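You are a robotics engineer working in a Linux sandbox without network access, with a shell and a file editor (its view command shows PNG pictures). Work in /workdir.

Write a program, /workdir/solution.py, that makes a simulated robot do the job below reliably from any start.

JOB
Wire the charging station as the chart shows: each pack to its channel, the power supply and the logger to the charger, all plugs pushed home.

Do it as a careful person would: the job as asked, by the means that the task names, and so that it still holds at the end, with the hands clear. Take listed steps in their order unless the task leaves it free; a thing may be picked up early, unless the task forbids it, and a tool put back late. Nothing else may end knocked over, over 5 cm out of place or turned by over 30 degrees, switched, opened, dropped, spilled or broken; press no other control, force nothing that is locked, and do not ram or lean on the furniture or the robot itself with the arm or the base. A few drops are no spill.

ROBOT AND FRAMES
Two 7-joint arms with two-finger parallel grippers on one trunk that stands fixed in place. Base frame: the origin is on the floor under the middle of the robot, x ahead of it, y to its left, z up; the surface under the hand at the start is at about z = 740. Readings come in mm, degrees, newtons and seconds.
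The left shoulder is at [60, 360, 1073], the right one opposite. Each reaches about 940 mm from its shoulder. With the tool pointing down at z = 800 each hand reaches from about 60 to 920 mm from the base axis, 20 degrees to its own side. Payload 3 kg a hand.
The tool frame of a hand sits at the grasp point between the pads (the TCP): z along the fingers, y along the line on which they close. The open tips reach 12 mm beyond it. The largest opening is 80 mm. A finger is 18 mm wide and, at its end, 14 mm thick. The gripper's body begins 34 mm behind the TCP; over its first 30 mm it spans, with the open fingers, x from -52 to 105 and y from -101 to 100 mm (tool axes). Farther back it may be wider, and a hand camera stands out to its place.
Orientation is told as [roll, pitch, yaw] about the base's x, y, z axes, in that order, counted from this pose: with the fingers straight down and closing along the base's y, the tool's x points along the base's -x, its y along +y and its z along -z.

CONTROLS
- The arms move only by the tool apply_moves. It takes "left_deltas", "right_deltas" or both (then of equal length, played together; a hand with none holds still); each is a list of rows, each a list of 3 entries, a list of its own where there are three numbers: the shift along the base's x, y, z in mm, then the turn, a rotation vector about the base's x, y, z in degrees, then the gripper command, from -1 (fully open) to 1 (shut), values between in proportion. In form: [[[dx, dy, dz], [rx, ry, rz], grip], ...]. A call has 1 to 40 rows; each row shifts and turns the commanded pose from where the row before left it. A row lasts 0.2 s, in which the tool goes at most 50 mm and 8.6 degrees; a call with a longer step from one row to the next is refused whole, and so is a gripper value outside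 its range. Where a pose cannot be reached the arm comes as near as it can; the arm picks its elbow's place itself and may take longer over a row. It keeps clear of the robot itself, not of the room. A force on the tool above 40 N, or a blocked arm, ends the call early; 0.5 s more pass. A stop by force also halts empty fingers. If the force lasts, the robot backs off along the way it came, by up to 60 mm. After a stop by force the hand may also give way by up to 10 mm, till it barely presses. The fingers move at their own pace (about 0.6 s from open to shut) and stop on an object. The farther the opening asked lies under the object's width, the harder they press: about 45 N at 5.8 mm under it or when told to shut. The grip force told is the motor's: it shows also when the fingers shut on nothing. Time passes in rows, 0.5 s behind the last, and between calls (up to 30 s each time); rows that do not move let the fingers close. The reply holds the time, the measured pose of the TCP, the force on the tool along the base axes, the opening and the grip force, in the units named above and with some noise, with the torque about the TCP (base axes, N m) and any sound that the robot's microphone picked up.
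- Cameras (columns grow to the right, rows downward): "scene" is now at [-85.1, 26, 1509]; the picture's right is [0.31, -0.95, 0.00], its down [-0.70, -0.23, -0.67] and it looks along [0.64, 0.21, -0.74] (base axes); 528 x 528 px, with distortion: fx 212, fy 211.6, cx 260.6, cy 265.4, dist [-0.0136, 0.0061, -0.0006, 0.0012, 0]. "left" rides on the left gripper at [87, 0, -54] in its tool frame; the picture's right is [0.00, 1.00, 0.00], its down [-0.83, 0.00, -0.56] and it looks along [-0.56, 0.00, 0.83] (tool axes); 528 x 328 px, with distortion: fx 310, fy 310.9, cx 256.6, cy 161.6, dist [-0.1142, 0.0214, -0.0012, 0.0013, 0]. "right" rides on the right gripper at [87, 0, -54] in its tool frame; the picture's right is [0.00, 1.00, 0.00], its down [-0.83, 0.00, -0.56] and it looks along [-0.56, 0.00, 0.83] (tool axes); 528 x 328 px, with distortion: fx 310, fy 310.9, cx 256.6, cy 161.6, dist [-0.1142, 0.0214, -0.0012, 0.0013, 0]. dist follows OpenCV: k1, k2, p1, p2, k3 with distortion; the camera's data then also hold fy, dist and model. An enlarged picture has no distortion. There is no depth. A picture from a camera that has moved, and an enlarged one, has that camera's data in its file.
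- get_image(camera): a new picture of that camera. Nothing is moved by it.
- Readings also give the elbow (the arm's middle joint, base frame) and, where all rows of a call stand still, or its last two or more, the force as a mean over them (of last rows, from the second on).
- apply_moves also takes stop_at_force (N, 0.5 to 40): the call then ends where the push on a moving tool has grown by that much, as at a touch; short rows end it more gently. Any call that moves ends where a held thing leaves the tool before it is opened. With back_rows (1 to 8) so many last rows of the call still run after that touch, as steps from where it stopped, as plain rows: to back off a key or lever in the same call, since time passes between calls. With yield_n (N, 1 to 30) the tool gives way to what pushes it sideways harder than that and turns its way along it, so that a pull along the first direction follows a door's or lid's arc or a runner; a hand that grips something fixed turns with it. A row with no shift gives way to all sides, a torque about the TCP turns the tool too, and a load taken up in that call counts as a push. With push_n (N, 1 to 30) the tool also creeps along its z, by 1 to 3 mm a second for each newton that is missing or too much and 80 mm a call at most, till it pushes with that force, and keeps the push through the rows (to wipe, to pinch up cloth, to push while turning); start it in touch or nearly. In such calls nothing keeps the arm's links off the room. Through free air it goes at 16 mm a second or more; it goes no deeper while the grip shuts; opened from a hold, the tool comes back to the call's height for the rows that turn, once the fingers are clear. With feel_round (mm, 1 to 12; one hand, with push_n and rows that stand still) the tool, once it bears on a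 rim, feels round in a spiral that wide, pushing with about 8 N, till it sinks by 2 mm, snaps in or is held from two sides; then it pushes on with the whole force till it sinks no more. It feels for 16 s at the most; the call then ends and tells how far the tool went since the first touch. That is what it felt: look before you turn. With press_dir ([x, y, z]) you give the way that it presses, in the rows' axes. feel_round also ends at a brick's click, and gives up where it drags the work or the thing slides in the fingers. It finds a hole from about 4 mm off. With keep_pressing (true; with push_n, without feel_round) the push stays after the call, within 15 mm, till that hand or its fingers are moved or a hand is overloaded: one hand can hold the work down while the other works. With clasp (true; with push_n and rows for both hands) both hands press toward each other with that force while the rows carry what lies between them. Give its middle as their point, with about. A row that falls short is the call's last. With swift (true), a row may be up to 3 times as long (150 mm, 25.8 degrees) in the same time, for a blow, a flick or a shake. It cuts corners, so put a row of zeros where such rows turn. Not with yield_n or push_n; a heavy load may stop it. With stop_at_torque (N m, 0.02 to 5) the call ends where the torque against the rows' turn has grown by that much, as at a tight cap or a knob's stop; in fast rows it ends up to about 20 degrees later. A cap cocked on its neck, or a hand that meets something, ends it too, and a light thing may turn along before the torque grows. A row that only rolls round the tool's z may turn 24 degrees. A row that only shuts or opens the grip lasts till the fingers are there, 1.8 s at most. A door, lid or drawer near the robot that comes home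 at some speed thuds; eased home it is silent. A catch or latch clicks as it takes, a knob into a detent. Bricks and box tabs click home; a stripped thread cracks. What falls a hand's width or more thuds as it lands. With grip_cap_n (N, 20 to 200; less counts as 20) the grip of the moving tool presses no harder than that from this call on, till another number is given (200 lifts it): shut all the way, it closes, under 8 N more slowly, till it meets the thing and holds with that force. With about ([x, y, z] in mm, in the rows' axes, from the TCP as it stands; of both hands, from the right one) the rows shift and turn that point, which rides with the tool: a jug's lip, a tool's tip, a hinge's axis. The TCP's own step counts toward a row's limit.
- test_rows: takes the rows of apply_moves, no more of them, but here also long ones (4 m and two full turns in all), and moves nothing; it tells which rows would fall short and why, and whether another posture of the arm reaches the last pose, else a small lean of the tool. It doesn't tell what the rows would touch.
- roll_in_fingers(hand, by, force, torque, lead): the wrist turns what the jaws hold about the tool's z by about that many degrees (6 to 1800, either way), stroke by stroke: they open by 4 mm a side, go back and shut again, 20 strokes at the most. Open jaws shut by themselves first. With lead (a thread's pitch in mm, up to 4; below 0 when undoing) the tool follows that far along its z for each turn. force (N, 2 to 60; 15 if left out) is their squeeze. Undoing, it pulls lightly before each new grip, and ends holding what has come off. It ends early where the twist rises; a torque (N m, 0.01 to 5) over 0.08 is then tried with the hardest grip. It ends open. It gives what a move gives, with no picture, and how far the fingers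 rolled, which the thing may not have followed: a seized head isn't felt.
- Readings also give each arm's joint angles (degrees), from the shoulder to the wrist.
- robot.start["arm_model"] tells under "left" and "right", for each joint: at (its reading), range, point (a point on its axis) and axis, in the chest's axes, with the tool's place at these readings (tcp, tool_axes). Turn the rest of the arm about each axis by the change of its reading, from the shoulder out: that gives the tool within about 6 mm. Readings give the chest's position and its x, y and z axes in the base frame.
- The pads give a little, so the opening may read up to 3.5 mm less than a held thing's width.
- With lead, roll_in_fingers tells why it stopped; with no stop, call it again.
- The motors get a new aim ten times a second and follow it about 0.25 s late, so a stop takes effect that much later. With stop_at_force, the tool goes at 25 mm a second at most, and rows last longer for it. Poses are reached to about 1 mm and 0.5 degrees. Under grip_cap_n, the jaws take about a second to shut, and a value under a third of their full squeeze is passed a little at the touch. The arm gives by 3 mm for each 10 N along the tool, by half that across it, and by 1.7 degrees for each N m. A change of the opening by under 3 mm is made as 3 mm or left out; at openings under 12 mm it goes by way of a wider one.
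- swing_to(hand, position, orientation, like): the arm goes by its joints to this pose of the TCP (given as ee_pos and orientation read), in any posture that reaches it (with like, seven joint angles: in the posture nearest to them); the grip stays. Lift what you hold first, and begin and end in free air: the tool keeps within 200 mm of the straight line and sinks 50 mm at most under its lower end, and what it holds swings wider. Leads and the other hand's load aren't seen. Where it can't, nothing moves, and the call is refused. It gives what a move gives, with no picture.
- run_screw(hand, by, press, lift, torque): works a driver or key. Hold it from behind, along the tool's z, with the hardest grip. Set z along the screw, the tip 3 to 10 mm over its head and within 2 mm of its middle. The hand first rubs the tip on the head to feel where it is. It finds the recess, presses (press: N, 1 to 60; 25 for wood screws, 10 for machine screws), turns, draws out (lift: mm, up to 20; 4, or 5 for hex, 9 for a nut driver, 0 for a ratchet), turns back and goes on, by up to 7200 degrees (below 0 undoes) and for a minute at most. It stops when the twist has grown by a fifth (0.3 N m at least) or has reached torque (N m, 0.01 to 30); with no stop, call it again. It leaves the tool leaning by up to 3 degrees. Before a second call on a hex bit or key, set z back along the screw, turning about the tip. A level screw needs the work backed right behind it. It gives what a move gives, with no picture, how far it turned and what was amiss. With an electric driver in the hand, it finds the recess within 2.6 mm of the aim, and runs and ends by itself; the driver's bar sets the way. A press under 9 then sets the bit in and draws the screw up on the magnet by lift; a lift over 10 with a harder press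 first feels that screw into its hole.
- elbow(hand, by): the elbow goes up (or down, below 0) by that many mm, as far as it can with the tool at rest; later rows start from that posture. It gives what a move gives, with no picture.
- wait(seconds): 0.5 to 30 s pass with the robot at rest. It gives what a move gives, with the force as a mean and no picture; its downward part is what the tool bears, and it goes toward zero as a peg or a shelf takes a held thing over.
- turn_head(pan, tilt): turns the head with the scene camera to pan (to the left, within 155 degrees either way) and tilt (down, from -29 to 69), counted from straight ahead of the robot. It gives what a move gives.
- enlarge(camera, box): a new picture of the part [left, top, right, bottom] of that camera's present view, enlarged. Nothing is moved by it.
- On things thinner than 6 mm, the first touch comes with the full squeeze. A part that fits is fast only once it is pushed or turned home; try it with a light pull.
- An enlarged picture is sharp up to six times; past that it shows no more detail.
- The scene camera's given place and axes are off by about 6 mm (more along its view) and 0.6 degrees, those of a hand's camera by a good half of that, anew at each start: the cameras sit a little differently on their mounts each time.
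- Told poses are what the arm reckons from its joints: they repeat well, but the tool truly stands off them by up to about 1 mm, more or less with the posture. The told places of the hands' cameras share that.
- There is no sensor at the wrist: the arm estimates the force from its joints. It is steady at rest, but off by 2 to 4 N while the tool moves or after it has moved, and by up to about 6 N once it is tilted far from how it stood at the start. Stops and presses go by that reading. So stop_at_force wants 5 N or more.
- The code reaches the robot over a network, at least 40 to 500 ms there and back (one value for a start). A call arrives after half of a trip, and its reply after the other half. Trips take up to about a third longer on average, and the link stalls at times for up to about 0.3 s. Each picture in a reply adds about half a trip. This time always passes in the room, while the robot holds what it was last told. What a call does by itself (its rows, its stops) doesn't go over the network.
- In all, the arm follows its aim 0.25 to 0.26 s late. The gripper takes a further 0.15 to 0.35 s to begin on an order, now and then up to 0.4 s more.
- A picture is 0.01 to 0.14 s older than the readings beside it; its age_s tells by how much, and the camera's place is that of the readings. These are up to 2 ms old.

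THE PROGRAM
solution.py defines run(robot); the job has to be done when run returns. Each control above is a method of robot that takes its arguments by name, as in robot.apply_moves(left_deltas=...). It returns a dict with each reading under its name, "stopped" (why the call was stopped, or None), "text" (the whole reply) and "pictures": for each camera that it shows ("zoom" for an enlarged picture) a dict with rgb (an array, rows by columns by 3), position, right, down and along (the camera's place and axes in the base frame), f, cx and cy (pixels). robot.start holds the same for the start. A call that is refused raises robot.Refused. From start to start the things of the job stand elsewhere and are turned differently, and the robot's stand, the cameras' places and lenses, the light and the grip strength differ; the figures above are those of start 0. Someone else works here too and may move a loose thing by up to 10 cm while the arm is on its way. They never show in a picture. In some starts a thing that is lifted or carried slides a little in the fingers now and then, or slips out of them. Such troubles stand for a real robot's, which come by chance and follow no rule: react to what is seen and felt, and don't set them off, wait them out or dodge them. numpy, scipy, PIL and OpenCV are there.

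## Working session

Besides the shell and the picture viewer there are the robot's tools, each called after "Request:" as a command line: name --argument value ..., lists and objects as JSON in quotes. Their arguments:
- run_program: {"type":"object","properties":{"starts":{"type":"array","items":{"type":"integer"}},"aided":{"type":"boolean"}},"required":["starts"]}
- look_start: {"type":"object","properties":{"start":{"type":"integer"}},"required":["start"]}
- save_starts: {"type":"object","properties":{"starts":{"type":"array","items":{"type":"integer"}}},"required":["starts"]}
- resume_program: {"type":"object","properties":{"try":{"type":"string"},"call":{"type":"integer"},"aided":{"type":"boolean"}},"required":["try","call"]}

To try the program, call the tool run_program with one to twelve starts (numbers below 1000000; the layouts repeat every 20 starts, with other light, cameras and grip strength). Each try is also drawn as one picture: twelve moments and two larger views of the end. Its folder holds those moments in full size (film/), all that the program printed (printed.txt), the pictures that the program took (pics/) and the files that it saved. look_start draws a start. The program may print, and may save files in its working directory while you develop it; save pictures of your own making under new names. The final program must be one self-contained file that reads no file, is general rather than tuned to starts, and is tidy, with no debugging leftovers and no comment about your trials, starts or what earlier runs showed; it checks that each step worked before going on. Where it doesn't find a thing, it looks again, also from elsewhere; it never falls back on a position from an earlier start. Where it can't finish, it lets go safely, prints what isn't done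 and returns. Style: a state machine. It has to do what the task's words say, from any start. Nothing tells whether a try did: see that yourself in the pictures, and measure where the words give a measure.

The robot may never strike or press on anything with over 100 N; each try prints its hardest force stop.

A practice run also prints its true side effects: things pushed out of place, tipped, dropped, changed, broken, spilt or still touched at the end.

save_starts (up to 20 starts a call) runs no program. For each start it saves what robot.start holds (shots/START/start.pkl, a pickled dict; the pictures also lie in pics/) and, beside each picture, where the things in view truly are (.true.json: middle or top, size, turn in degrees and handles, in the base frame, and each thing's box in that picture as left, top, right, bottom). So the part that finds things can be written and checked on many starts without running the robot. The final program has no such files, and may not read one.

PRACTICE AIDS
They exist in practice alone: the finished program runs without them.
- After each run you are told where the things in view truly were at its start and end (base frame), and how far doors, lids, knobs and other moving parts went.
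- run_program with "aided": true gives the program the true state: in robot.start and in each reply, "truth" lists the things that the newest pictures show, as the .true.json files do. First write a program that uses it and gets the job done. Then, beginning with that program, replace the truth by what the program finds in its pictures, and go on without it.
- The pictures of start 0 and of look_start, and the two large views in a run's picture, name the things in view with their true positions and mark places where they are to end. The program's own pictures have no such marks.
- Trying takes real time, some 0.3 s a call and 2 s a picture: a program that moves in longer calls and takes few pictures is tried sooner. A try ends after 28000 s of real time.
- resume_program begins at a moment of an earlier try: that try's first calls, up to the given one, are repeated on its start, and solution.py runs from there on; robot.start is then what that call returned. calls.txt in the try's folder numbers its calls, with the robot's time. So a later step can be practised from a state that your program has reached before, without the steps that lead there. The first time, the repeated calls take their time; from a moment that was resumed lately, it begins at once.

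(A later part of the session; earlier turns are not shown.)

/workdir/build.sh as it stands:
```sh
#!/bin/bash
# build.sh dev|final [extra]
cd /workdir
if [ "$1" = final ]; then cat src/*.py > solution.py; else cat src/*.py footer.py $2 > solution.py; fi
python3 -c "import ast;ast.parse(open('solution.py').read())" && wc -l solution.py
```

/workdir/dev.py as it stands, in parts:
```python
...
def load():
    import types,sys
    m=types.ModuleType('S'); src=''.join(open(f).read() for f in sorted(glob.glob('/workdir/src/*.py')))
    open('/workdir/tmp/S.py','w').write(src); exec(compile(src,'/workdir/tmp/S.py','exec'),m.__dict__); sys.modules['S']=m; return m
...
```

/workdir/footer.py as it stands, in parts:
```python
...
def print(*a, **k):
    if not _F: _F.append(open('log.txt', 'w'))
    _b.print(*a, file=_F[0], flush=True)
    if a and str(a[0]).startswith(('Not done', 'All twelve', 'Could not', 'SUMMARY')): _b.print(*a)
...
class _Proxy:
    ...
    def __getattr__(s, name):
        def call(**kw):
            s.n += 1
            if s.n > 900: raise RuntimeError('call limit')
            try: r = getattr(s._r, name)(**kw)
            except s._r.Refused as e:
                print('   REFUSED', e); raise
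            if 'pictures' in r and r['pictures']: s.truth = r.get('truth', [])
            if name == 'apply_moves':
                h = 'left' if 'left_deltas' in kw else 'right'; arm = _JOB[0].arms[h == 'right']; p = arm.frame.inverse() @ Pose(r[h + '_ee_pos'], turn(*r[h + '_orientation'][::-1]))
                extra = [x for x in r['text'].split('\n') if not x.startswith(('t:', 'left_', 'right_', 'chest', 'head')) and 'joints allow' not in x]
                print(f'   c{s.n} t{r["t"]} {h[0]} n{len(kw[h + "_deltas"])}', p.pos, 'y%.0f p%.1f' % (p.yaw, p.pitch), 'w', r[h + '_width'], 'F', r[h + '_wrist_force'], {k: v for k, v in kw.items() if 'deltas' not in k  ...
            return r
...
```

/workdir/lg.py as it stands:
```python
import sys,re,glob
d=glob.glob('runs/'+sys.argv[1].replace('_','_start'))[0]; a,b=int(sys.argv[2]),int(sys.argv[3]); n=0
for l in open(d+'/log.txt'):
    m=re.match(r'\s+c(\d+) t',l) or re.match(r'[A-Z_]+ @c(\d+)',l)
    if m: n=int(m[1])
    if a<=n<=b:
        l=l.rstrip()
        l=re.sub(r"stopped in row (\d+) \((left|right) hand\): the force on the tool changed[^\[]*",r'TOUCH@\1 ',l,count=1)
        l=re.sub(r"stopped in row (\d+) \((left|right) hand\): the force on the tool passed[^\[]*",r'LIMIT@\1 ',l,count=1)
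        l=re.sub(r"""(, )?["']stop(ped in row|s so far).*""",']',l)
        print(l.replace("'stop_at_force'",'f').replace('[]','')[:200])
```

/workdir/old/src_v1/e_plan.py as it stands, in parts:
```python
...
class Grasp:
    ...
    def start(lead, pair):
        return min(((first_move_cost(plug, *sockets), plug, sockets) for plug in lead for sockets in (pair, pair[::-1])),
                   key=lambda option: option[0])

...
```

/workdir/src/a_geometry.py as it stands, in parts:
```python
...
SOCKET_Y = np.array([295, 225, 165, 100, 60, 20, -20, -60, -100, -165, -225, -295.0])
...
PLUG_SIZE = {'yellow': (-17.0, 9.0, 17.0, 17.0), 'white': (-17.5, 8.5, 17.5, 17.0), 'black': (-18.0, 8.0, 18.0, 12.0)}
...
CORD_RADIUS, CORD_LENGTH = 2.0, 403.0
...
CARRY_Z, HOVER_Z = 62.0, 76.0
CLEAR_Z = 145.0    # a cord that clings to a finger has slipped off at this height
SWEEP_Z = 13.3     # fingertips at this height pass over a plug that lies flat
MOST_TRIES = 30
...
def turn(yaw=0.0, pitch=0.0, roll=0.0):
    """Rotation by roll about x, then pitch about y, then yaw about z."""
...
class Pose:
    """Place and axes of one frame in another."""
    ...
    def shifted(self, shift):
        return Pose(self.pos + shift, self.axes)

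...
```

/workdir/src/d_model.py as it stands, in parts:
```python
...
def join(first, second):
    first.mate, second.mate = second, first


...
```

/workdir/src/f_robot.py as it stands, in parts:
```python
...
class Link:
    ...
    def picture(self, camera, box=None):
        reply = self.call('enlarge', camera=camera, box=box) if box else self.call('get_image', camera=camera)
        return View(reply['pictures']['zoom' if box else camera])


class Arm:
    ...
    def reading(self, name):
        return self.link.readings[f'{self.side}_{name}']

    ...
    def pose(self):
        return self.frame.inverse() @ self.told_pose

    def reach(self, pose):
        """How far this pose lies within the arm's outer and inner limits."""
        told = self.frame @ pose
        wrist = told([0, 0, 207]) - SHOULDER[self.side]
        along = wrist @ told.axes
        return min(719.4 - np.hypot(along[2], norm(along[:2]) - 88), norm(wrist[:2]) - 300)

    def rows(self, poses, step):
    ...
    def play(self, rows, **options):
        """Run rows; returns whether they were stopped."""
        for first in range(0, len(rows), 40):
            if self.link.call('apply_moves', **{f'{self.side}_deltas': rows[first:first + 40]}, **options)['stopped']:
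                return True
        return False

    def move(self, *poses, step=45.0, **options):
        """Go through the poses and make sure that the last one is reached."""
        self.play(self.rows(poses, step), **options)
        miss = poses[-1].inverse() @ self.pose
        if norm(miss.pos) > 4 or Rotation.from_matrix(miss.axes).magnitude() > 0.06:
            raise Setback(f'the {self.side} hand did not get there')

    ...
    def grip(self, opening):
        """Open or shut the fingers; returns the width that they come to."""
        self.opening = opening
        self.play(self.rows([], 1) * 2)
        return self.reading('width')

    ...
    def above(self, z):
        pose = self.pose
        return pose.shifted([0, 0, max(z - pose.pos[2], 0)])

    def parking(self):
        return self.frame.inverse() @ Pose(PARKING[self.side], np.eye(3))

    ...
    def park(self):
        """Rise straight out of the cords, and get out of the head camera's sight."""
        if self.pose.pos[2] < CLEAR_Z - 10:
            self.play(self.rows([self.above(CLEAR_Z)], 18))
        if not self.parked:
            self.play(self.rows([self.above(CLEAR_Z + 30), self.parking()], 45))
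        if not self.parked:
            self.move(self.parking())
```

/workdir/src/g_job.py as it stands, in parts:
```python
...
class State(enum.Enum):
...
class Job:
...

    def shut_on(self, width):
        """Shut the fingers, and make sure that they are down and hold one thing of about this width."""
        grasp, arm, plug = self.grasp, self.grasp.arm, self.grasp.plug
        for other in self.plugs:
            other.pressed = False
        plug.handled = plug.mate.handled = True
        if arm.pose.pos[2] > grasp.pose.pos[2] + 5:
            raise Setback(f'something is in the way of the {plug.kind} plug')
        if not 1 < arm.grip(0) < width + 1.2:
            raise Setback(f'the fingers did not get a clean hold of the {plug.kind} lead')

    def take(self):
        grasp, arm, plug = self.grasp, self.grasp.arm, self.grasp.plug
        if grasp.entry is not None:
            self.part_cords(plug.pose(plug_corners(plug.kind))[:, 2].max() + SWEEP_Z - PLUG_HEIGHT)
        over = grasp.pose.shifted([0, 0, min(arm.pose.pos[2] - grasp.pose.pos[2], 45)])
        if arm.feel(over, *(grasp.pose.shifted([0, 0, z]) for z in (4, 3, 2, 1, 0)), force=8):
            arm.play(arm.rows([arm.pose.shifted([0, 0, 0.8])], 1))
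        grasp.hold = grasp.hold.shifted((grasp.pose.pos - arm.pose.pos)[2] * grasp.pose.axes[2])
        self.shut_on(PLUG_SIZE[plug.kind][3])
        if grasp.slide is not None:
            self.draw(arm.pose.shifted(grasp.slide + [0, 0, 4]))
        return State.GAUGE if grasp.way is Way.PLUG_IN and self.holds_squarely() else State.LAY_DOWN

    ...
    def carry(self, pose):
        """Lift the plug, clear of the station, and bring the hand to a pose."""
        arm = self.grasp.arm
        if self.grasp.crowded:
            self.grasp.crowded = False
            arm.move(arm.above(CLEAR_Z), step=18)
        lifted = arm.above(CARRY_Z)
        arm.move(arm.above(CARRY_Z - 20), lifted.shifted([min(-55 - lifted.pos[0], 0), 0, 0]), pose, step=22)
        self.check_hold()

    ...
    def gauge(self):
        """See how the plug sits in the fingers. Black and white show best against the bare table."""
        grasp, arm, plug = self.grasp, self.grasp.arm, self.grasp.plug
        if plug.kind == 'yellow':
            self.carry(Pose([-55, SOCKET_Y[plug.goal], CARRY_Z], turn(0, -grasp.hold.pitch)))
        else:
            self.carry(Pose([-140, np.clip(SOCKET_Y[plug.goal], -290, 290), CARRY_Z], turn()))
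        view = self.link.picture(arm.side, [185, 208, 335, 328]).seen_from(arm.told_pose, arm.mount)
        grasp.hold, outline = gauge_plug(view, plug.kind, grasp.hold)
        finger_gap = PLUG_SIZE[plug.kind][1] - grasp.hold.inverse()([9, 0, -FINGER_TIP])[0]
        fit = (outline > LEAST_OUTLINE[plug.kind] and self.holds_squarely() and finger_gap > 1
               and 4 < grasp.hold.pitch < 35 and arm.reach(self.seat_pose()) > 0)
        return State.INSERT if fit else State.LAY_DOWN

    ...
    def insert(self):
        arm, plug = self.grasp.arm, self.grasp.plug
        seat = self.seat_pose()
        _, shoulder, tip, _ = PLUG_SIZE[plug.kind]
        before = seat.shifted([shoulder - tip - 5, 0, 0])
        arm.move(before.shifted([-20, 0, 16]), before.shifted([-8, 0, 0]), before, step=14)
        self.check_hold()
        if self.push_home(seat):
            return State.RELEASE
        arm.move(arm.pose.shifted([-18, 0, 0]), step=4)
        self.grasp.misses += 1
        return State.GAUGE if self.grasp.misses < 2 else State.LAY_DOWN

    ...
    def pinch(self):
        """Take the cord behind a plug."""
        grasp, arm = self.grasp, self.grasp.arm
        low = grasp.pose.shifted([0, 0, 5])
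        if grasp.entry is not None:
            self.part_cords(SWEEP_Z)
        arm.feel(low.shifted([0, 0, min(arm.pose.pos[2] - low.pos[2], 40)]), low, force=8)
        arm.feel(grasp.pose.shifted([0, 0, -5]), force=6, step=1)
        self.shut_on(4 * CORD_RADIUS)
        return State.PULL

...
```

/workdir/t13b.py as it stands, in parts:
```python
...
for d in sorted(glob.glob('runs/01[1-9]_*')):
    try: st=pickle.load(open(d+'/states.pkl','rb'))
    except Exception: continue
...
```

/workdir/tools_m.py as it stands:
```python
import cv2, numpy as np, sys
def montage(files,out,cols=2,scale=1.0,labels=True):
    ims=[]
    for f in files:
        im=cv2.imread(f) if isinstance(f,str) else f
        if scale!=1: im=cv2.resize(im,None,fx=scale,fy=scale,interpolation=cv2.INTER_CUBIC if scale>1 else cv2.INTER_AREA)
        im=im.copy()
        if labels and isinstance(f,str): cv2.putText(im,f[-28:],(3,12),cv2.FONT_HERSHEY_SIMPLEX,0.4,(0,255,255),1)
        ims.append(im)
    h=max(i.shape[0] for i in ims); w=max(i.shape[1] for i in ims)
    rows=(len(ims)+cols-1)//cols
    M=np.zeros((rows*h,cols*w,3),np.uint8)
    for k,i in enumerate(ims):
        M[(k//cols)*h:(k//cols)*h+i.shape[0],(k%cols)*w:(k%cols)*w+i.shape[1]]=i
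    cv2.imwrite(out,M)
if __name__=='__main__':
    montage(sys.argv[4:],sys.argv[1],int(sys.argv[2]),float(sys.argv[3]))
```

View /workdir/tmp/m.png

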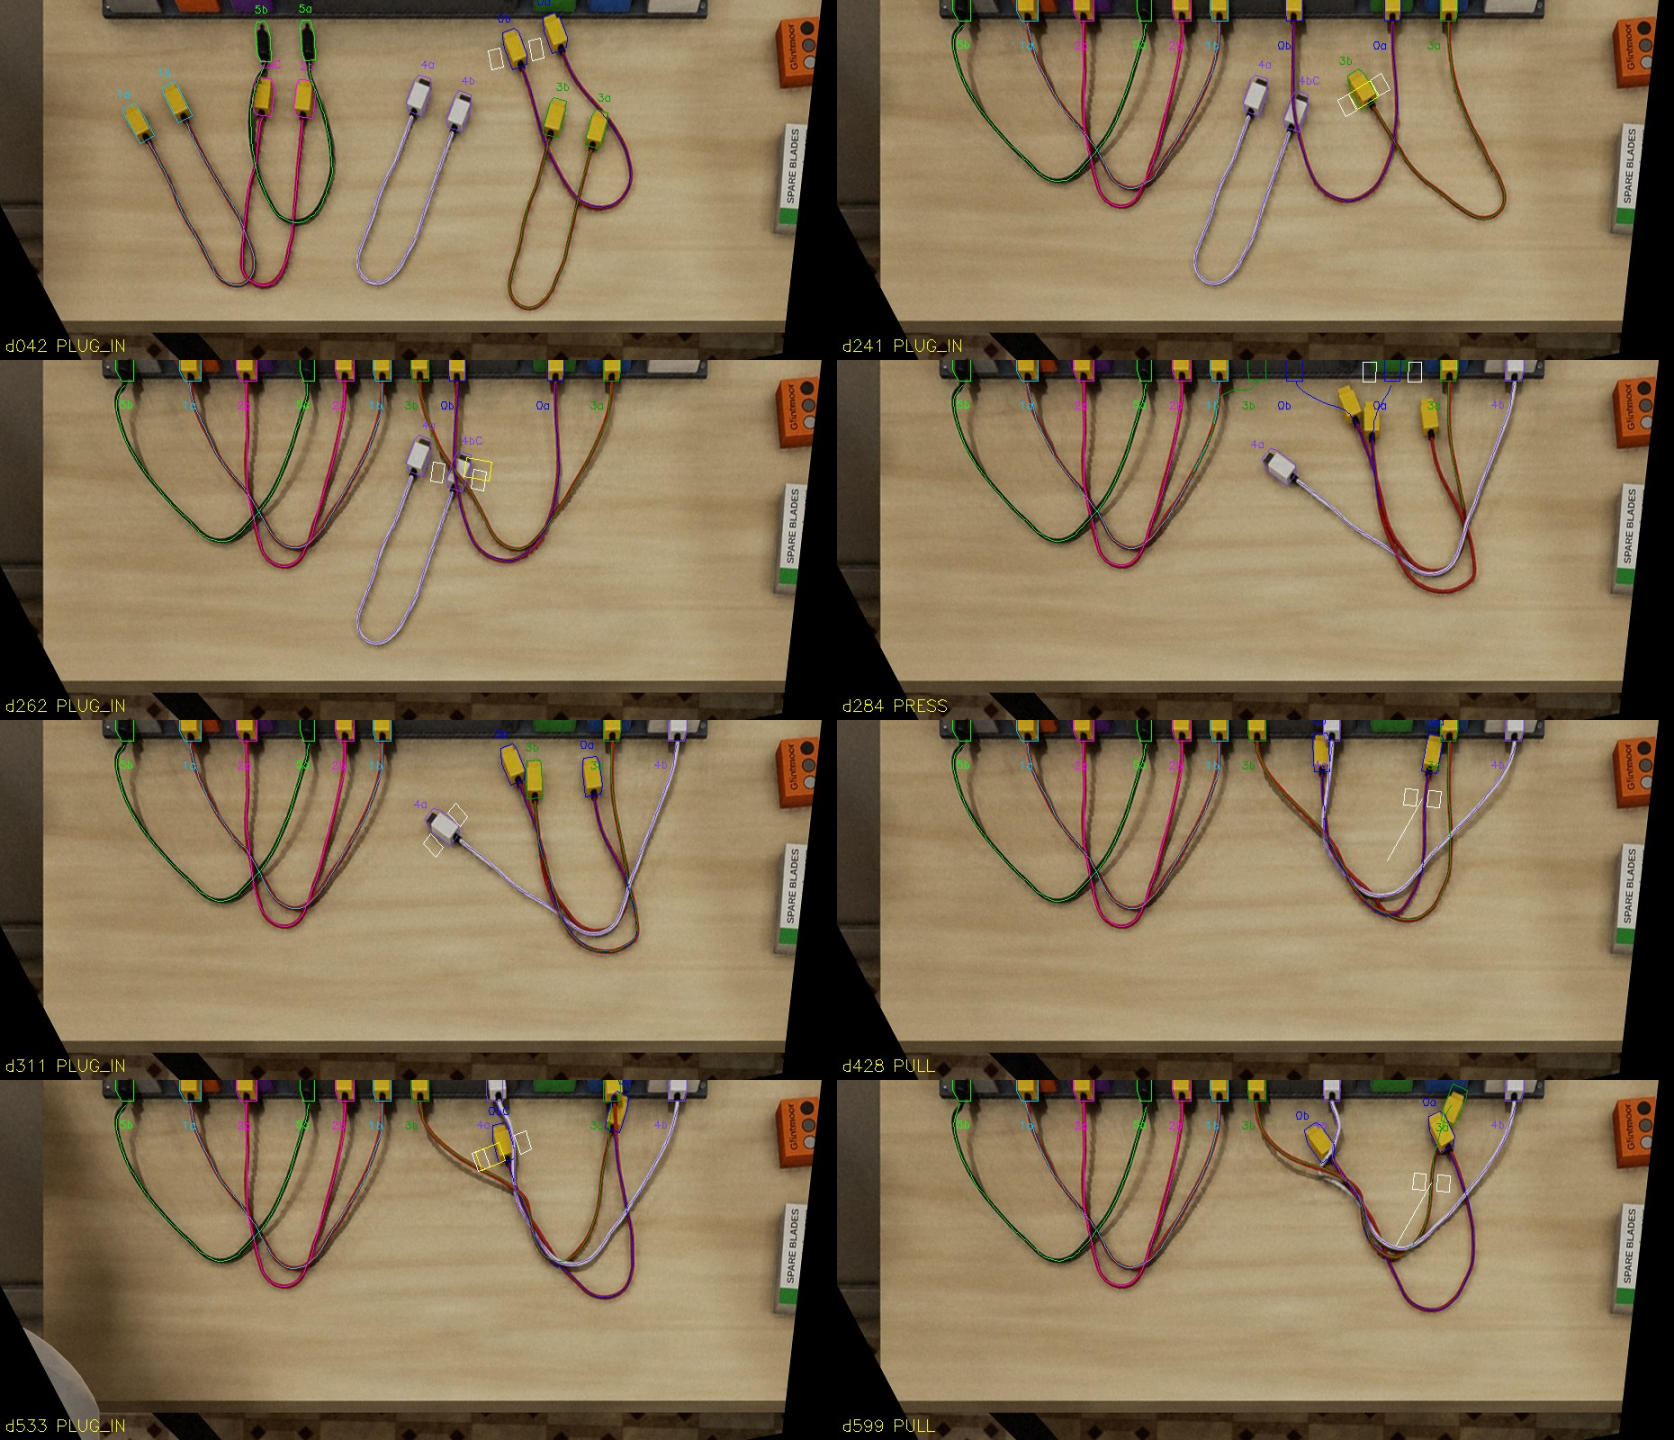

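```bash
cd /workdir; python3 - <<'E'
import pickle,glob
s=pickle.load(open(sorted(glob.glob('shots/*/start.pkl'))[0],'rb'))
for side in ('left','right'):
    m=s['arm_model'][side]
    print(side, m.keys() if isinstance(m,dict) else type(m))
    for j in (m['joints'] if 'joints' in m else m): print(j)
    print({k:v for k,v in m.items() if k!='joints'})
print([k for k in s])
E
grep -h "out of reach" runs/01[3467]_*/log.txt | sed 's/.*c\([0-9]*\) t[0-9.]* \(.\) n[0-9]* \(\[[^]]*\]\) \(y[-0-9]*\) \(p[-0-9.]*\).*row [0-9]*: \(joint[^(]*\).*/\2 \3 \4 \5 \6/' | cut -c1-150 | head -40; grep -n "^ *31[2-4]\b" runs/017_start66/calls.txt | cut -c1-300; grep "c314 " runs/017_start66/log.txt
```

```text
left dict_keys(['at', 'range', 'point', 'axis', 'slides', 'tcp', 'tool_axes'])
at
range
point
axis
slides
tcp
tool_axes
{'at': [-17.06, -19.77, 1.96, 144.68, 0.77, 55.03, -15.75], 'range': [[-164.0, 164.0], [-99.0, 99.0], [-164.0, 164.0], [6.0, 174.0], [-164.0, 164.0], [-33.0, 179.0], [-209.0, 119.0]], 'point': [[60.0, 360.0, 0.0], [60.0, 360.0, 0.0], [-42.2, 328.6, 297.4], [32.8, 348.7, 325.3], [381.8, 445.5, 173.1], [381.8, 445.5, 173.1], [466.6, 469.3, 66.1]], 'axis': [[0.0, 0.0, -1.0], [-0.2934, 0.956, 0.0], [0.3233, 0.0992, -0.9411], [-0.2626, 0.9648, 0.0115], [-0.7894, -0.2217, 0.5725], [-0.27, 0.9629, 0.0005], [-0.0007, -0.0007, 1.0]], 'slides': [False, False, False, False, False, False, False], 'tcp': [466.6, 469.4, -33.9], 'tool_axes': [[-1.0, 0.0015, -0.0007], [0.0015, 1.0, 0.0007], [0.0007, 0.0007, -1.0]]}
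right dict_keys(['at', 'range', 'point', 'axis', 'slides', 'tcp', 'tool_axes'])
at
range
point
axis
slides
tcp
tool_axes
{'at': [33.83, 8.71, 4.72, 112.63, -0.83, 58.7, 38.92], 'range': [[-164.0, 164.0], [-99.0, 99.0], [-164.0, 164.0], [6.0, 174.0], [-164.0, 164.0], [-33.0, 179.0], [-209.0, 119.0]], 'point': [[60.0, -360.0, 0.0], [60.0, -360.0, 0.0], [99.7, -333.4, 312.4], [163.5, -282.5, 299.9], [452.8, -50.3, 170.9], [452.8, -50.3, 170.9], [521.2, 5.0, 63.9]], 'axis': [[0.0, 0.0, 1.0], [-0.5568, 0.8307, 0.0], [0.1257, 0.0843, 0.9885], [-0.6225, 0.7825, 0.0125], [0.6646, 0.537, -0.5196], [-0.6284, 0.7779, 0.0001], [-0.0001, 0.0, -1.0]], 'slides': [False, False, False, False, False, False, False], 'tcp': [521.2, 5.0, -36.1], 'tool_axes': [[-1.0, -0.0002, 0.0001], [-0.0002, 1.0, 0.0], [-0.0001, 0.0, -1.0]]}
['stopped', 'text', 't', 'left_ee_pos', 'left_orientation', 'left_wrist_force', 'left_wrist_torque', 'left_width', 'left_finger_force', 'left_joint angles', 'left_elbow', 'right_ee_pos', 'right_orientation', 'right_wrist_force', 'right_wrist_torque', 'right_width', 'right_finger_force', 'right_joint angles', 'right_elbow', 'chest position', 'chest axes', 'head pan, tilt', 'pictures', 'arm_model']
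   c36 t53.7 r n17 [-43.7 -84.1  92.4] y52 p-7.5 w 40.1 F [-0.1, 0.4, 1.5]   ['right hand out of reach, approached as far as the arm can: row 16 (row 
l [-123.4  264.    21.1] y59 p-14.6 joint 3, 7 at its end 
l [-160.8  103.4   19. ] y84 p0.3 joint 3, 7 at its end 
l [-217.1 -208.7   77.6] y26 p-13.7 joint 1, 2, 7 at its end 
l [-217.8 -206.9   77.6] y26 p-13.8 joint 1, 2, 7 at its end 
l [-218.2 -209.1   78.2] y26 p-13.9 joint 1, 2, 7 at its end 
l [-104.5  -45.9   78.9] y39 p-13.1 joint 2, 7 at its end 
l [-102.3  -47.4   77.8] y39 p-13.1 joint 2, 7 at its end 
l [-103.5  -45.6   79.1] y39 p-12.9 joint 2, 7 at its end 
l [-107.9  -45.6   59.6] y37 p-18.8 joint 2, 7 at its end 
l [-102.9  -43.2   73.3] y51 p-6.1 joint 1, 7 at its end 
l [-104.4  -45.7   83.5] y46 p-10.8 joint 1, 7 at its end 
l [-103.   -74.    78.8] y38 p-13.2 joint 2, 7 at its end 
l [-105.3  -72.    78.3] y38 p-13.2 joint 2, 7 at its end 
l [-227.6 -230.9   21.5] y15 p0.1 joint 1, 2 at its end 
l [-102.7  -84.4   81.4] y38 p-10.9 joint 2, 7 at its end 
l [-100.9  -86.5   81.8] y39 p-10.9 joint 2, 7 at its end 
r [-21.4 -80.3  76.3] y0 p-15.0 joint 1, 2 at its end 
l [-88.   14.9 134.8] y57 p-23.9 joint 2, 7 at its end 
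l [-85.9  16.3 101.7] y57 p-23.9 joint 2, 7 at its end 
312:312 609.6 s apply_moves
313:313 609.7 s get_image
314:314 611.6 s apply_moves
   c314 t611.6 l n8 [-104.5  -45.9   78.9] y39 p-13.1 w 29.0 F [-1.0, 0.8, -0.3]   ['left hand out of reach, approached as far as the arm can: row 6 (row 6: joint 2, 7 at its end (1 is at the shoulder); short by 2.0 mm and 5.0 degrees)']
```

```bash
cd /workdir; python3 - <<'E'
def edit(p,pairs):
    s=open(p).read()
    for a,b in pairs:
        assert s.count(a)==1,(a,s.count(a)); s=s.replace(a,b)
    open(p,'w').write(s)
edit('src/a_geometry.py',[("""CLEAR_Z = 145.0    # a cord that clings to a finger has slipped off at this height
""","""SLACK_X = -55.0    # along this line the cords of seated plugs stay slack, even if they are caught
CLEAR_Z = 200.0    # a cord that clings to a finger has slipped off at this height
""")])
edit('src/f_robot.py',[('''        """Rise straight out of the cords, and get out of the head camera's sight."""
        if self.pose.pos[2] < CLEAR_Z - 10:
            self.play(self.rows([self.above(CLEAR_Z)], 18))
        if not self.parked:
            self.play(self.rows([self.above(CLEAR_Z + 30), self.parking()], 45))
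''','''        """Get out of the head camera's sight. The hand rises over the sockets, so that cords slip off its fingers."""
        x, y, z = self.pose.pos
        if z < CLEAR_Z - 10:
            over = [Pose([max(x, SLACK_X), y, height], turn(self.pose.yaw)) for height in (max(z, 90), CLEAR_Z)]
            self.play(self.rows([self.above(CARRY_Z - 6), *over], 20))
        if not self.parked:
            self.play(self.rows([self.above(CLEAR_Z), self.parking()], 45))
''')])
edit('src/g_job.py',[('''        """Lift the plug, clear of the station, and bring the hand to a pose."""
        arm = self.grasp.arm
        if self.grasp.crowded:
            self.grasp.crowded = False
            arm.move(arm.above(CLEAR_Z), step=18)
        lifted = arm.above(CARRY_Z)
        arm.move(arm.above(CARRY_Z - 20), lifted.shifted([min(-55 - lifted.pos[0], 0), 0, 0]), pose, step=22)
''','''        """Lift the plug, clear of the station, and bring the hand to a pose; along the sockets if a cord may be caught."""
        arm = self.grasp.arm
        lifted = arm.above(CARRY_Z)
        path = [arm.above(CARRY_Z - 20), lifted.shifted([min(SLACK_X - lifted.pos[0], 0), 0, 0])]
        if self.grasp.crowded:
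            self.grasp.crowded = False
            detour = [Pose([SLACK_X - 10, y, HOVER_Z], turn(pose.yaw)) for y in (lifted.pos[1], pose.pos[1])]
            path += [point for point in detour if arm.reach(point) > 0]
        arm.move(*path, pose, step=22)
'''),
("self.carry(Pose([-55, SOCKET_Y[plug.goal], CARRY_Z], turn(0, -grasp.hold.pitch)))","self.carry(Pose([SLACK_X, SOCKET_Y[plug.goal], CARRY_Z], turn(0, -grasp.hold.pitch)))"),
("self.carry(Pose([-140, np.clip(SOCKET_Y[plug.goal], -290, 290), CARRY_Z], turn()))","self.carry(Pose([-125, np.clip(SOCKET_Y[plug.goal], -240, 240), CARRY_Z], turn()))"),
("""        arm.move(before.shifted([-20, 0, 16]), before.shifted([-8, 0, 0]), before, step=14)""","""        arm.move(before.shifted([-20, 0, 16]), before.shifted([-8, 0, 0]), before, step=14)"""),
('''    def shut_on(self, width):
        """Shut the fingers, and make sure that they are down and hold one thing of about this width."""''','''    def shut_on(self, least, most):
        """Shut the fingers, and make sure that they are down and hold one thing of such a width."""'''),
("if not 1 < arm.grip(0) < width + 1.2:","if not least < arm.grip(0) < most + 1.2:"),
("""        self.shut_on(PLUG_SIZE[plug.kind][3])
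        if grasp.slide""","""        self.shut_on(4.5 if grasp.crowded else 1, PLUG_SIZE[plug.kind][3])
        if grasp.slide"""),
("""        self.shut_on(PLUG_SIZE[plug.kind][3])
        self.pops""","""        self.shut_on(4.5, PLUG_SIZE[plug.kind][3])
        self.pops"""),
("self.shut_on(4 * CORD_RADIUS)","self.shut_on(1, 4 * CORD_RADIUS)"),
])
edit('footer.py',[("""r[h + '_wrist_force'], {k""","""r[h + '_wrist_force'], 'J', ' '.join('%.0f' % j for j in r[h + '_joint angles']), {k""")])
E
cat > mkres.py <<'E'
"""mkres.py 017_66:262 016_55:279 ... -> x_res.py: resumes the job at a saved survey (picked by the start time), for N calls"""
import sys,pickle,glob,re,numpy as np
def plain(x):
    if isinstance(x,np.ndarray): return x.tolist()
    if isinstance(x,dict): return {k:plain(v) for k,v in x.items()}
    if isinstance(x,(list,tuple)): return [plain(v) for v in x]
    if isinstance(x,np.generic): return x.item()
    return x
S={}
for a in sys.argv[2:]:
    tag,n=a.split(':'); d=glob.glob('runs/'+tag.replace('_','_start'))[0]
    t=float(re.search(r'^ *%s +([\d.]+) s'%n,open(d+'/calls.txt').read(),re.M)[1])
    S[t]=(int(n),plain(pickle.load(open(d+'/states.pkl','rb'))[int(n)]))
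open('x_res.py','w').write('''

_RES = %r
def _EXTRA(job):
    t = min(_RES, key=lambda t: abs(t - job.link.readings['t'])); n, s = _RES[t]
    P = lambda p: p and Pose(p[0], np.array(p[1]))
    job.link.robot.n = n
    job.frame, job.mount = P(s['frame']), P(s['mount'])
    for a, (f, m) in zip(job.arms, s['arms']): a.frame, a.mount, a.opening = P(f), P(m), a.reading('width')
    for p, q in zip(job.plugs, s['plugs']):
        p.pose, p.socket, p.goal, p.mate, p.firm = P(q['pose']), q['socket'], q['goal'], job.plugs[q['mate']], q['socket'] is not None
    for a, b in ((2, 4), (1, 5), (10, 6), (9, 7), (0, 3), (11, 8)): job.partner.update({a: b, b: a})
    job.scene = job.link.picture('scene'); job.link.robot.n = n - 2
    state = State.SURVEY
    while state is not State.DONE:
        if state is State.CHOOSE and (job.link.robot.n > n + %s or all(p.firm for p in job.plugs)): state = State.FINISH
        try: state = getattr(job, state.name.lower())()
        except Setback as e: print(f'{state.name}: {e}'); state = State.RECOVER
''' % (S, sys.argv[1]))
E
python3 mkres.py 60 017_66:262 016_55:279 016_56:262 016_60:315 017_66:599; ./build.sh dev x_res.py; grep -n "FIND_STATION\|pops = \|def survey" -A0 src/g_job.py | head
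```

```text
2037 solution.py
5:    FIND_STATION = enum.auto()
--
40:        self.pops = 0           # plugs heard to come out and not yet found
--
45:        state = State.FIND_STATION
--
100:        return State.FIND_STATION
--
145:    def survey(self):
--
```

Request:
resume_program --try "017_start66" --call 262

```text
start 66: the program ran to its end; ended at 624 s after 53 calls; force stops 0; side effects: none; picture: runs/018_start66/film.png
truly, at the start (base frame, mm): black power lead middle [504.0, 250.0, 749.0]; black power plug middle [620.0, 282.0, 746.0], turned -87.0 degrees; black power plug middle [622.0, 232.0, 746.0], turned -88.0 degrees; red charging lead middle [435.0, 344.0, 744.0]; yellow charging plug middle [531.0, 420.0, 746.0], turned -62.0 degrees; yellow charging plug middle [554.0, 377.0, 746.0], turned -65.0 degrees; red charging lead middle [439.0, 274.0, 743.0]; yellow charging plug middle [560.0, 281.0, 746.0], turned -97.0 degrees; yellow charging plug middle [558.0, 235.0, 746.0], turned -97.0 degrees; red charging lead middle [514.0, -69.0, 744.0]; yellow charging plug middle [612.0, 4.0, 746.0], turned -68.0 degrees; yellow charging plug middle [630.0, -40.0, 746.0], turned -68.0 degrees; red charging lead middle [414.0, -32.0, 743.0]; yellow charging plug middle [536.0, -41.0, 746.0], turned -106.0 degrees; yellow charging plug middle [524.0, -87.0, 746.0], turned -106.0 degrees; white data lead middle [439.0, 130.0, 743.0]
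truly, at the end (base frame, mm): black power lead middle [534.0, 327.0, 762.0]; black power plug middle [642.0, 420.0, 772.0], turned -90.0 degrees; black power plug middle [642.0, 225.0, 772.0], turned -90.0 degrees; red charging lead middle [532.0, 246.0, 756.0]; yellow charging plug middle [641.0, 350.0, 772.0], turned -90.0 degrees; yellow charging plug middle [641.0, 145.0, 772.0], turned -90.0 degrees; red charging lead middle [525.0, 250.0, 754.0]; yellow charging plug middle [641.0, 290.0, 772.0], turned -90.0 degrees; yellow charging plug middle [641.0, 185.0, 772.0], turned -90.0 degrees; red charging lead middle [526.0, -10.0, 757.0]; yellow charging plug middle [640.0, 64.0, 772.0], turned -86.0 degrees; yellow charging plug middle [641.0, -40.0, 772.0], turned -90.0 degrees; red charging lead middle [531.0, 6.0, 758.0]; yellow charging plug middle [641.0, 105.0, 772.0], turned -89.0 degrees; yellow charging plug middle [641.0, -100.0, 772.0], turned -90.0 degrees; white data lead middle [532.0, -70.0, 756.0]
All twelve plugs are home.
```

```bash
cd /workdir; python3 show.py 018_66; python3 lg.py 018_66 262 330 | grep "^   c" | cut -c1-150 | head -36
```

```text
c262 4b w PLUG_IN>11 r 6.7 SLIDE ENTRY (pitch -4 z 10) |ok
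c283 4a w PULL>8 r 15.2
c296 4a w PLUG_IN>8 l 2.2 |ok |All twelve plugs are home.
   c263 t507.4 r n13 [-113.5  -58.    86.1] y23 p-7.9 w 29.0 F [0.0, -0.4, 0.1] J 36 34 6 112 -13 27 29
   c265 t510.6 r n8 [-113.1  -58.3   75.6] y-19 p-15.0 w 29.0 F [0.7, 0.4, 1.4] J 55 36 -12 111 -14 28 77
   c267 t512.8 r n2 [-113.1  -58.4   75.5] y-19 p-15.0 w 0.0 F [0.8, 0.5, 1.4] J 55 36 -12 111 -14 28 77
   c268 t517.6 r n21 [-116.1  -58.3   31.9] y-22 p-18.9 w 0.0 F [0.4, -1.6, 0.4] J 60 42 -17 110 -17 23 85 {f: 8}
   c269 t518.9 r n2 [-115.8  -58.6   32.1] y-22 p-19.2 w 29.0 F [0.4, -0.6, -0.3] J 60 42 -17 111 -17 23 85
   c270 t521.3 r n9 [-116.   -58.4   18.2] y-22 p-18.8 w 29.0 F [1.1, -0.9, 2.5] J 60 44 -17 110 -16 22 86 {f: 8}
   c271 t522.5 r n2 [-116.1  -58.3   17.3] y-22 p-18.8 w 16.0 F [0.5, -0.5, 2.9] J 60 44 -17 110 -16 22 86
   c272 t523.7 r n3 [-116.   -58.4   20.3] y-22 p-18.8 w 16.0 F [0.4, -0.8, 1.3] J 60 44 -17 110 -16 23 85
   c273 t528.9 r n23 [-145.2  -47.9   21.4] y-22 p-18.8 w 16.0 F [3.8, -1.1, 0.4] J 64 42 -18 112 -17 22 89 {f: 6}
   c274 t533.3 r n19 [-125.4 -239.4   62.1] y0 p-0.1 w 16.0 F [1.3, 0.0, 0.1] J 25 24 2 132 -2 24 29
   c276 t536.6 r n11 [ -33.3 -295.2   43.3] y-0 p-19.8 w 16.0 F [-0.3, -1.9, -0.3] J 32 34 -13 128 -13 -0 35
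   c277 t541.5 r n29 [ -17.4 -294.5   42.9] y0 p-19.7 w 16.0 F [-4.7, -2.3, 0.1] J 29 35 -11 125 -13 1 34 {f: 24} TOUCH@22 ['heard: snap']
   c278 t542.7 r n2 [ -16.6 -294.4   43. ] y0 p-20.1 w 25.0 F [-1.2, -0.3, -1.1] J 29 36 -12 125 -13 1 34
   c279 t543.8 r n3 [ -21.2 -294.3   76.3] y0 p-20.2 w 25.0 F [2.0, 0.1, 0.0] J 30 30 -12 128 -13 4 33
   c280 t546.6 r n11 [ -20.8 -294.2  200.2] y0 p0.1 w 25.0 F [1.8, 0.1, -0.4] J 15 18 4 115 -2 47 20
   c281 t549.2 r n10 [-209.8 -544.6  290. ] y0 p-0.0 w 25.0 F [0.2, 1.5, 0.4] J -0 -26 -9 152 -5 55 -5
   c284 t556.0 r n14 [-101.3  -99.1   76.7] y51 p0.3 w 13.0 F [-1.4, 0.0, 1.0] J 27 35 11 110 -10 36 -6
   c286 t559.5 r n14 [-103.3  -97.2   17.7] y51 p-0.2 w 13.0 F [0.5, 0.7, 0.5] J 29 42 9 109 -12 30 -4 {f: 8}
   c287 t561.9 r n12 [-103.6  -97.4   12.7] y51 p-0.2 w 13.0 F [0.5, 0.2, 1.5] J 29 42 9 108 -12 30 -4 {f: 6} TOUCH@9 
   c288 t563.2 r n2 [-103.5  -97.4   12.7] y51 p-0.2 w 2.3 F [0.5, 0.0, 1.5] J 29 42 9 108 -12 30 -4
   c289 t564.4 r n3 [-103.4  -97.    15.5] y51 p-0.2 w 2.3 F [0.5, 0.7, 0.2] J 29 42 9 109 -12 30 -4
   c290 t573.0 r n40 [-118.1 -151.1   20.4] y43 p-0.2 w 2.3 F [1.0, 1.9, -0.2] J 27 36 8 119 -11 25 -0 {f: 6}
   c291 t580.0 r n32 [-130.7 -197.4   20.4] y36 p-0.3 w 2.3 F [1.7, 2.7, -0.8] J 25 32 6 127 -9 21 3 {f: 6}
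   c292 t581.4 r n2 [-130.7 -197.2   20.5] y36 p-0.3 w 13.3 F [1.3, 2.9, -0.8] J 25 32 6 127 -9 21 3
   c293 t584.8 r n14 [ -54.5 -198.2  199.7] y36 p0.1 w 13.3 F [1.1, 1.6, 0.6] J 19 19 9 114 -4 48 -5
   c294 t587.5 r n11 [-209.6 -544.5  290. ] y0 p0.3 w 13.3 F [2.2, 1.8, -0.9] J -2 -26 -7 151 -4 55 -6
   c297 t594.4 l n15 [ -49.4 -117.4   86.3] y-8 p-8.2 w 32.0 F [-0.3, -0.5, 0.8] J 151 -83 -100 105 -94 76 69
   c299 t597.5 l n8 [ -51.9 -119.4   75.7] y34 p-20.8 w 32.0 F [2.3, 2.6, -0.2] J 158 -79 -103 105 -101 84 118
   c301 t602.2 l n17 [ -51.4 -116.2   16.5] y35 p-21.0 w 32.0 F [0.0, 0.1, -0.2] J 159 -86 -106 102 -108 84 119 {f: 8}
   c302 t603.8 l n2 [ -51.4 -116.2   16.6] y35 p-21.1 w 16.0 F [0.0, 0.2, -0.1] J 159 -86 -106 102 -108 84 119
   c303 t606.4 l n10 [-124.9 -100.    62.2] y0 p0.2 w 16.0 F [2.4, -0.2, 0.8] J 146 -84 -101 115 -89 77 80
   c305 t609.5 l n10 [-30.  -99.4  42.2] y-0 p-23.6 w 16.0 F [-0.1, -0.3, 0.9] J 150 -80 -108 109 -112 67 87
   c306 t614.2 l n28 [-14.8 -99.4  42.3] y-0 p-23.3 w 16.0 F [-1.0, 1.8, 0.1] J 151 -81 -108 106 -111 66 85 {f: 24} TOUCH@21 ['heard: snap']
   c307 t615.6 l n2 [-14.3 -99.2  42.4] y0 p-23.3 w 25.0 F [1.0, 1.3, -0.1] J 151 -81 -108 106 -111 66 85
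   c308 t616.8 l n3 [-18.5 -99.5  75.2] y-0 p-23.4 w 25.0 F [1.5, 0.1, -0.8] J 150 -79 -106 108 -108 68 84
   c309 t619.8 l n12 [-18.6 -99.  200.4] y0 p-0.0 w 25.0 F [0.7, 0.5, 0.8] J 153 -76 -92 95 -76 87 67
```

```bash
cd /workdir && ls && wc -l src/* && cat build.sh && cat src/f_robot.py
```

```text
ba0.py
ba1.py
build.sh
dev.py
dump.py
ends.py
exp_head.py
footer.py
geo.py
lg.py
m1.py
m2.py
mkres.py
old
pics
replay.py
runs
shots
show.py
solution.py
src
start0
stats.py
t1.py
t10.py
t11.py
t12.py
t13.py
t13b.py
t14.py
t15.py
t16.py
t17.py
t18.py
t2.py
t3.py
t4.py
t5.py
t6.py
t7.py
t8.py
t9.py
tmp
tools_m.py
x_relay.py
x_res.py
  203 src/a_geometry.py
  136 src/b_station.py
  299 src/c_leads.py
  238 src/d_model.py
  432 src/e_plan.py
  122 src/f_robot.py
  474 src/g_job.py
 1904 total
#!/bin/bash
# build.sh dev|final [extra]
cd /workdir
if [ "$1" = final ]; then cat src/*.py > solution.py; else cat src/*.py footer.py $2 > solution.py; fi
python3 -c "import ast;ast.parse(open('solution.py').read())" && wc -l solution.py
# --------------------------------------------------------------------------
# The robot
# --------------------------------------------------------------------------
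class Setback(Exception):
    """A step did not work out."""


class Link:
    """The robot, with its latest readings and the sounds that it has heard."""

    def __init__(self, robot):
        self.robot, self.readings, self.sounds = robot, robot.start, []

    def call(self, control, **arguments):
        try:
            reply = getattr(self.robot, control)(**arguments)
        except self.robot.Refused as refusal:
            raise Setback(f'{control} was refused: {refusal}')
        if 'left_ee_pos' in reply:
            self.readings = reply
        self.sounds += [line for line in reply['text'].splitlines() if line.startswith('heard')]
        return reply

    def heard(self, sound):
        """How often this sound was heard since it was last asked for."""
        count = sum(line.count(sound) for line in self.sounds)
        self.sounds = [line.replace(sound, '') for line in self.sounds]
        return count

    def picture(self, camera, box=None):
        reply = self.call('enlarge', camera=camera, box=box) if box else self.call('get_image', camera=camera)
        return View(reply['pictures']['zoom' if box else camera])


class Arm:
    """One arm with its hand and camera. Poses are those of the hand in the station's frame."""

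    def __init__(self, link, side):
        self.link, self.side = link, side
        self.frame = level_pose([0, 0, 0, 0])       # the station as this arm reckons it
        self.mount = None                           # correction of its camera's place
        self.opening = 80.0

    def reading(self, name):
        return self.link.readings[f'{self.side}_{name}']

    @property
    def told_pose(self):
        return Pose(self.reading('ee_pos'), turn(*self.reading('orientation')[::-1]))

    @property
    def pose(self):
        return self.frame.inverse() @ self.told_pose

    def reach(self, pose):
        """How far this pose lies within the arm's outer and inner limits."""
        told = self.frame @ pose
        wrist = told([0, 0, 207]) - SHOULDER[self.side]
        along = wrist @ told.axes
        return min(719.4 - np.hypot(along[2], norm(along[:2]) - 88), norm(wrist[:2]) - 300)

    def rows(self, poses, step):
        rows, now, grip = [], self.told_pose, float(np.clip(1 - self.opening / 40, -1, 1))
        for pose in poses:
            goal = self.frame @ pose
            shift = goal.pos - now.pos
            spin = Rotation.from_matrix(goal.axes @ now.axes.T).as_rotvec(degrees=True)
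            count = int(max(norm(shift) / step, norm(spin) / 7.5)) + 1
            rows += [[(shift / count).tolist(), (spin / count).tolist(), grip]] * count
            now = goal
        return rows + [[[0, 0, 0], [0, 0, 0], grip]]

    def play(self, rows, **options):
        """Run rows; returns whether they were stopped."""
        for first in range(0, len(rows), 40):
            if self.link.call('apply_moves', **{f'{self.side}_deltas': rows[first:first + 40]}, **options)['stopped']:
                return True
        return False

    def move(self, *poses, step=45.0, **options):
        """Go through the poses and make sure that the last one is reached."""
        self.play(self.rows(poses, step), **options)
        miss = poses[-1].inverse() @ self.pose
        if norm(miss.pos) > 4 or Rotation.from_matrix(miss.axes).magnitude() > 0.06:
            raise Setback(f'the {self.side} hand did not get there')

    def feel(self, *poses, force, step=5.0):
        """Go through the poses until the hand touches something; returns whether it did."""
        return self.play(self.rows(poses, step), stop_at_force=force)

    def grip(self, opening):
        """Open or shut the fingers; returns the width that they come to."""
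        self.opening = opening
        self.play(self.rows([], 1) * 2)
        return self.reading('width')

    def look(self, box=None):
        return self.link.picture(self.side, box).seen_from(self.frame, self.mount)

    def above(self, z):
        pose = self.pose
        return pose.shifted([0, 0, max(z - pose.pos[2], 0)])

    def parking(self):
        return self.frame.inverse() @ Pose(PARKING[self.side], np.eye(3))

    @property
    def parked(self):
        return norm(self.told_pose.pos - PARKING[self.side]) < 15

    def park(self):
        """Get out of the head camera's sight. The hand rises over the sockets, so that cords slip off its fingers."""
        x, y, z = self.pose.pos
        if z < CLEAR_Z - 10:
            over = [Pose([max(x, SLACK_X), y, height], turn(self.pose.yaw)) for height in (max(z, 90), CLEAR_Z)]
            self.play(self.rows([self.above(CARRY_Z - 6), *over], 20))
        if not self.parked:
            self.play(self.rows([self.above(CLEAR_Z), self.parking()], 45))
        if not self.parked:
            self.move(self.parking())
```

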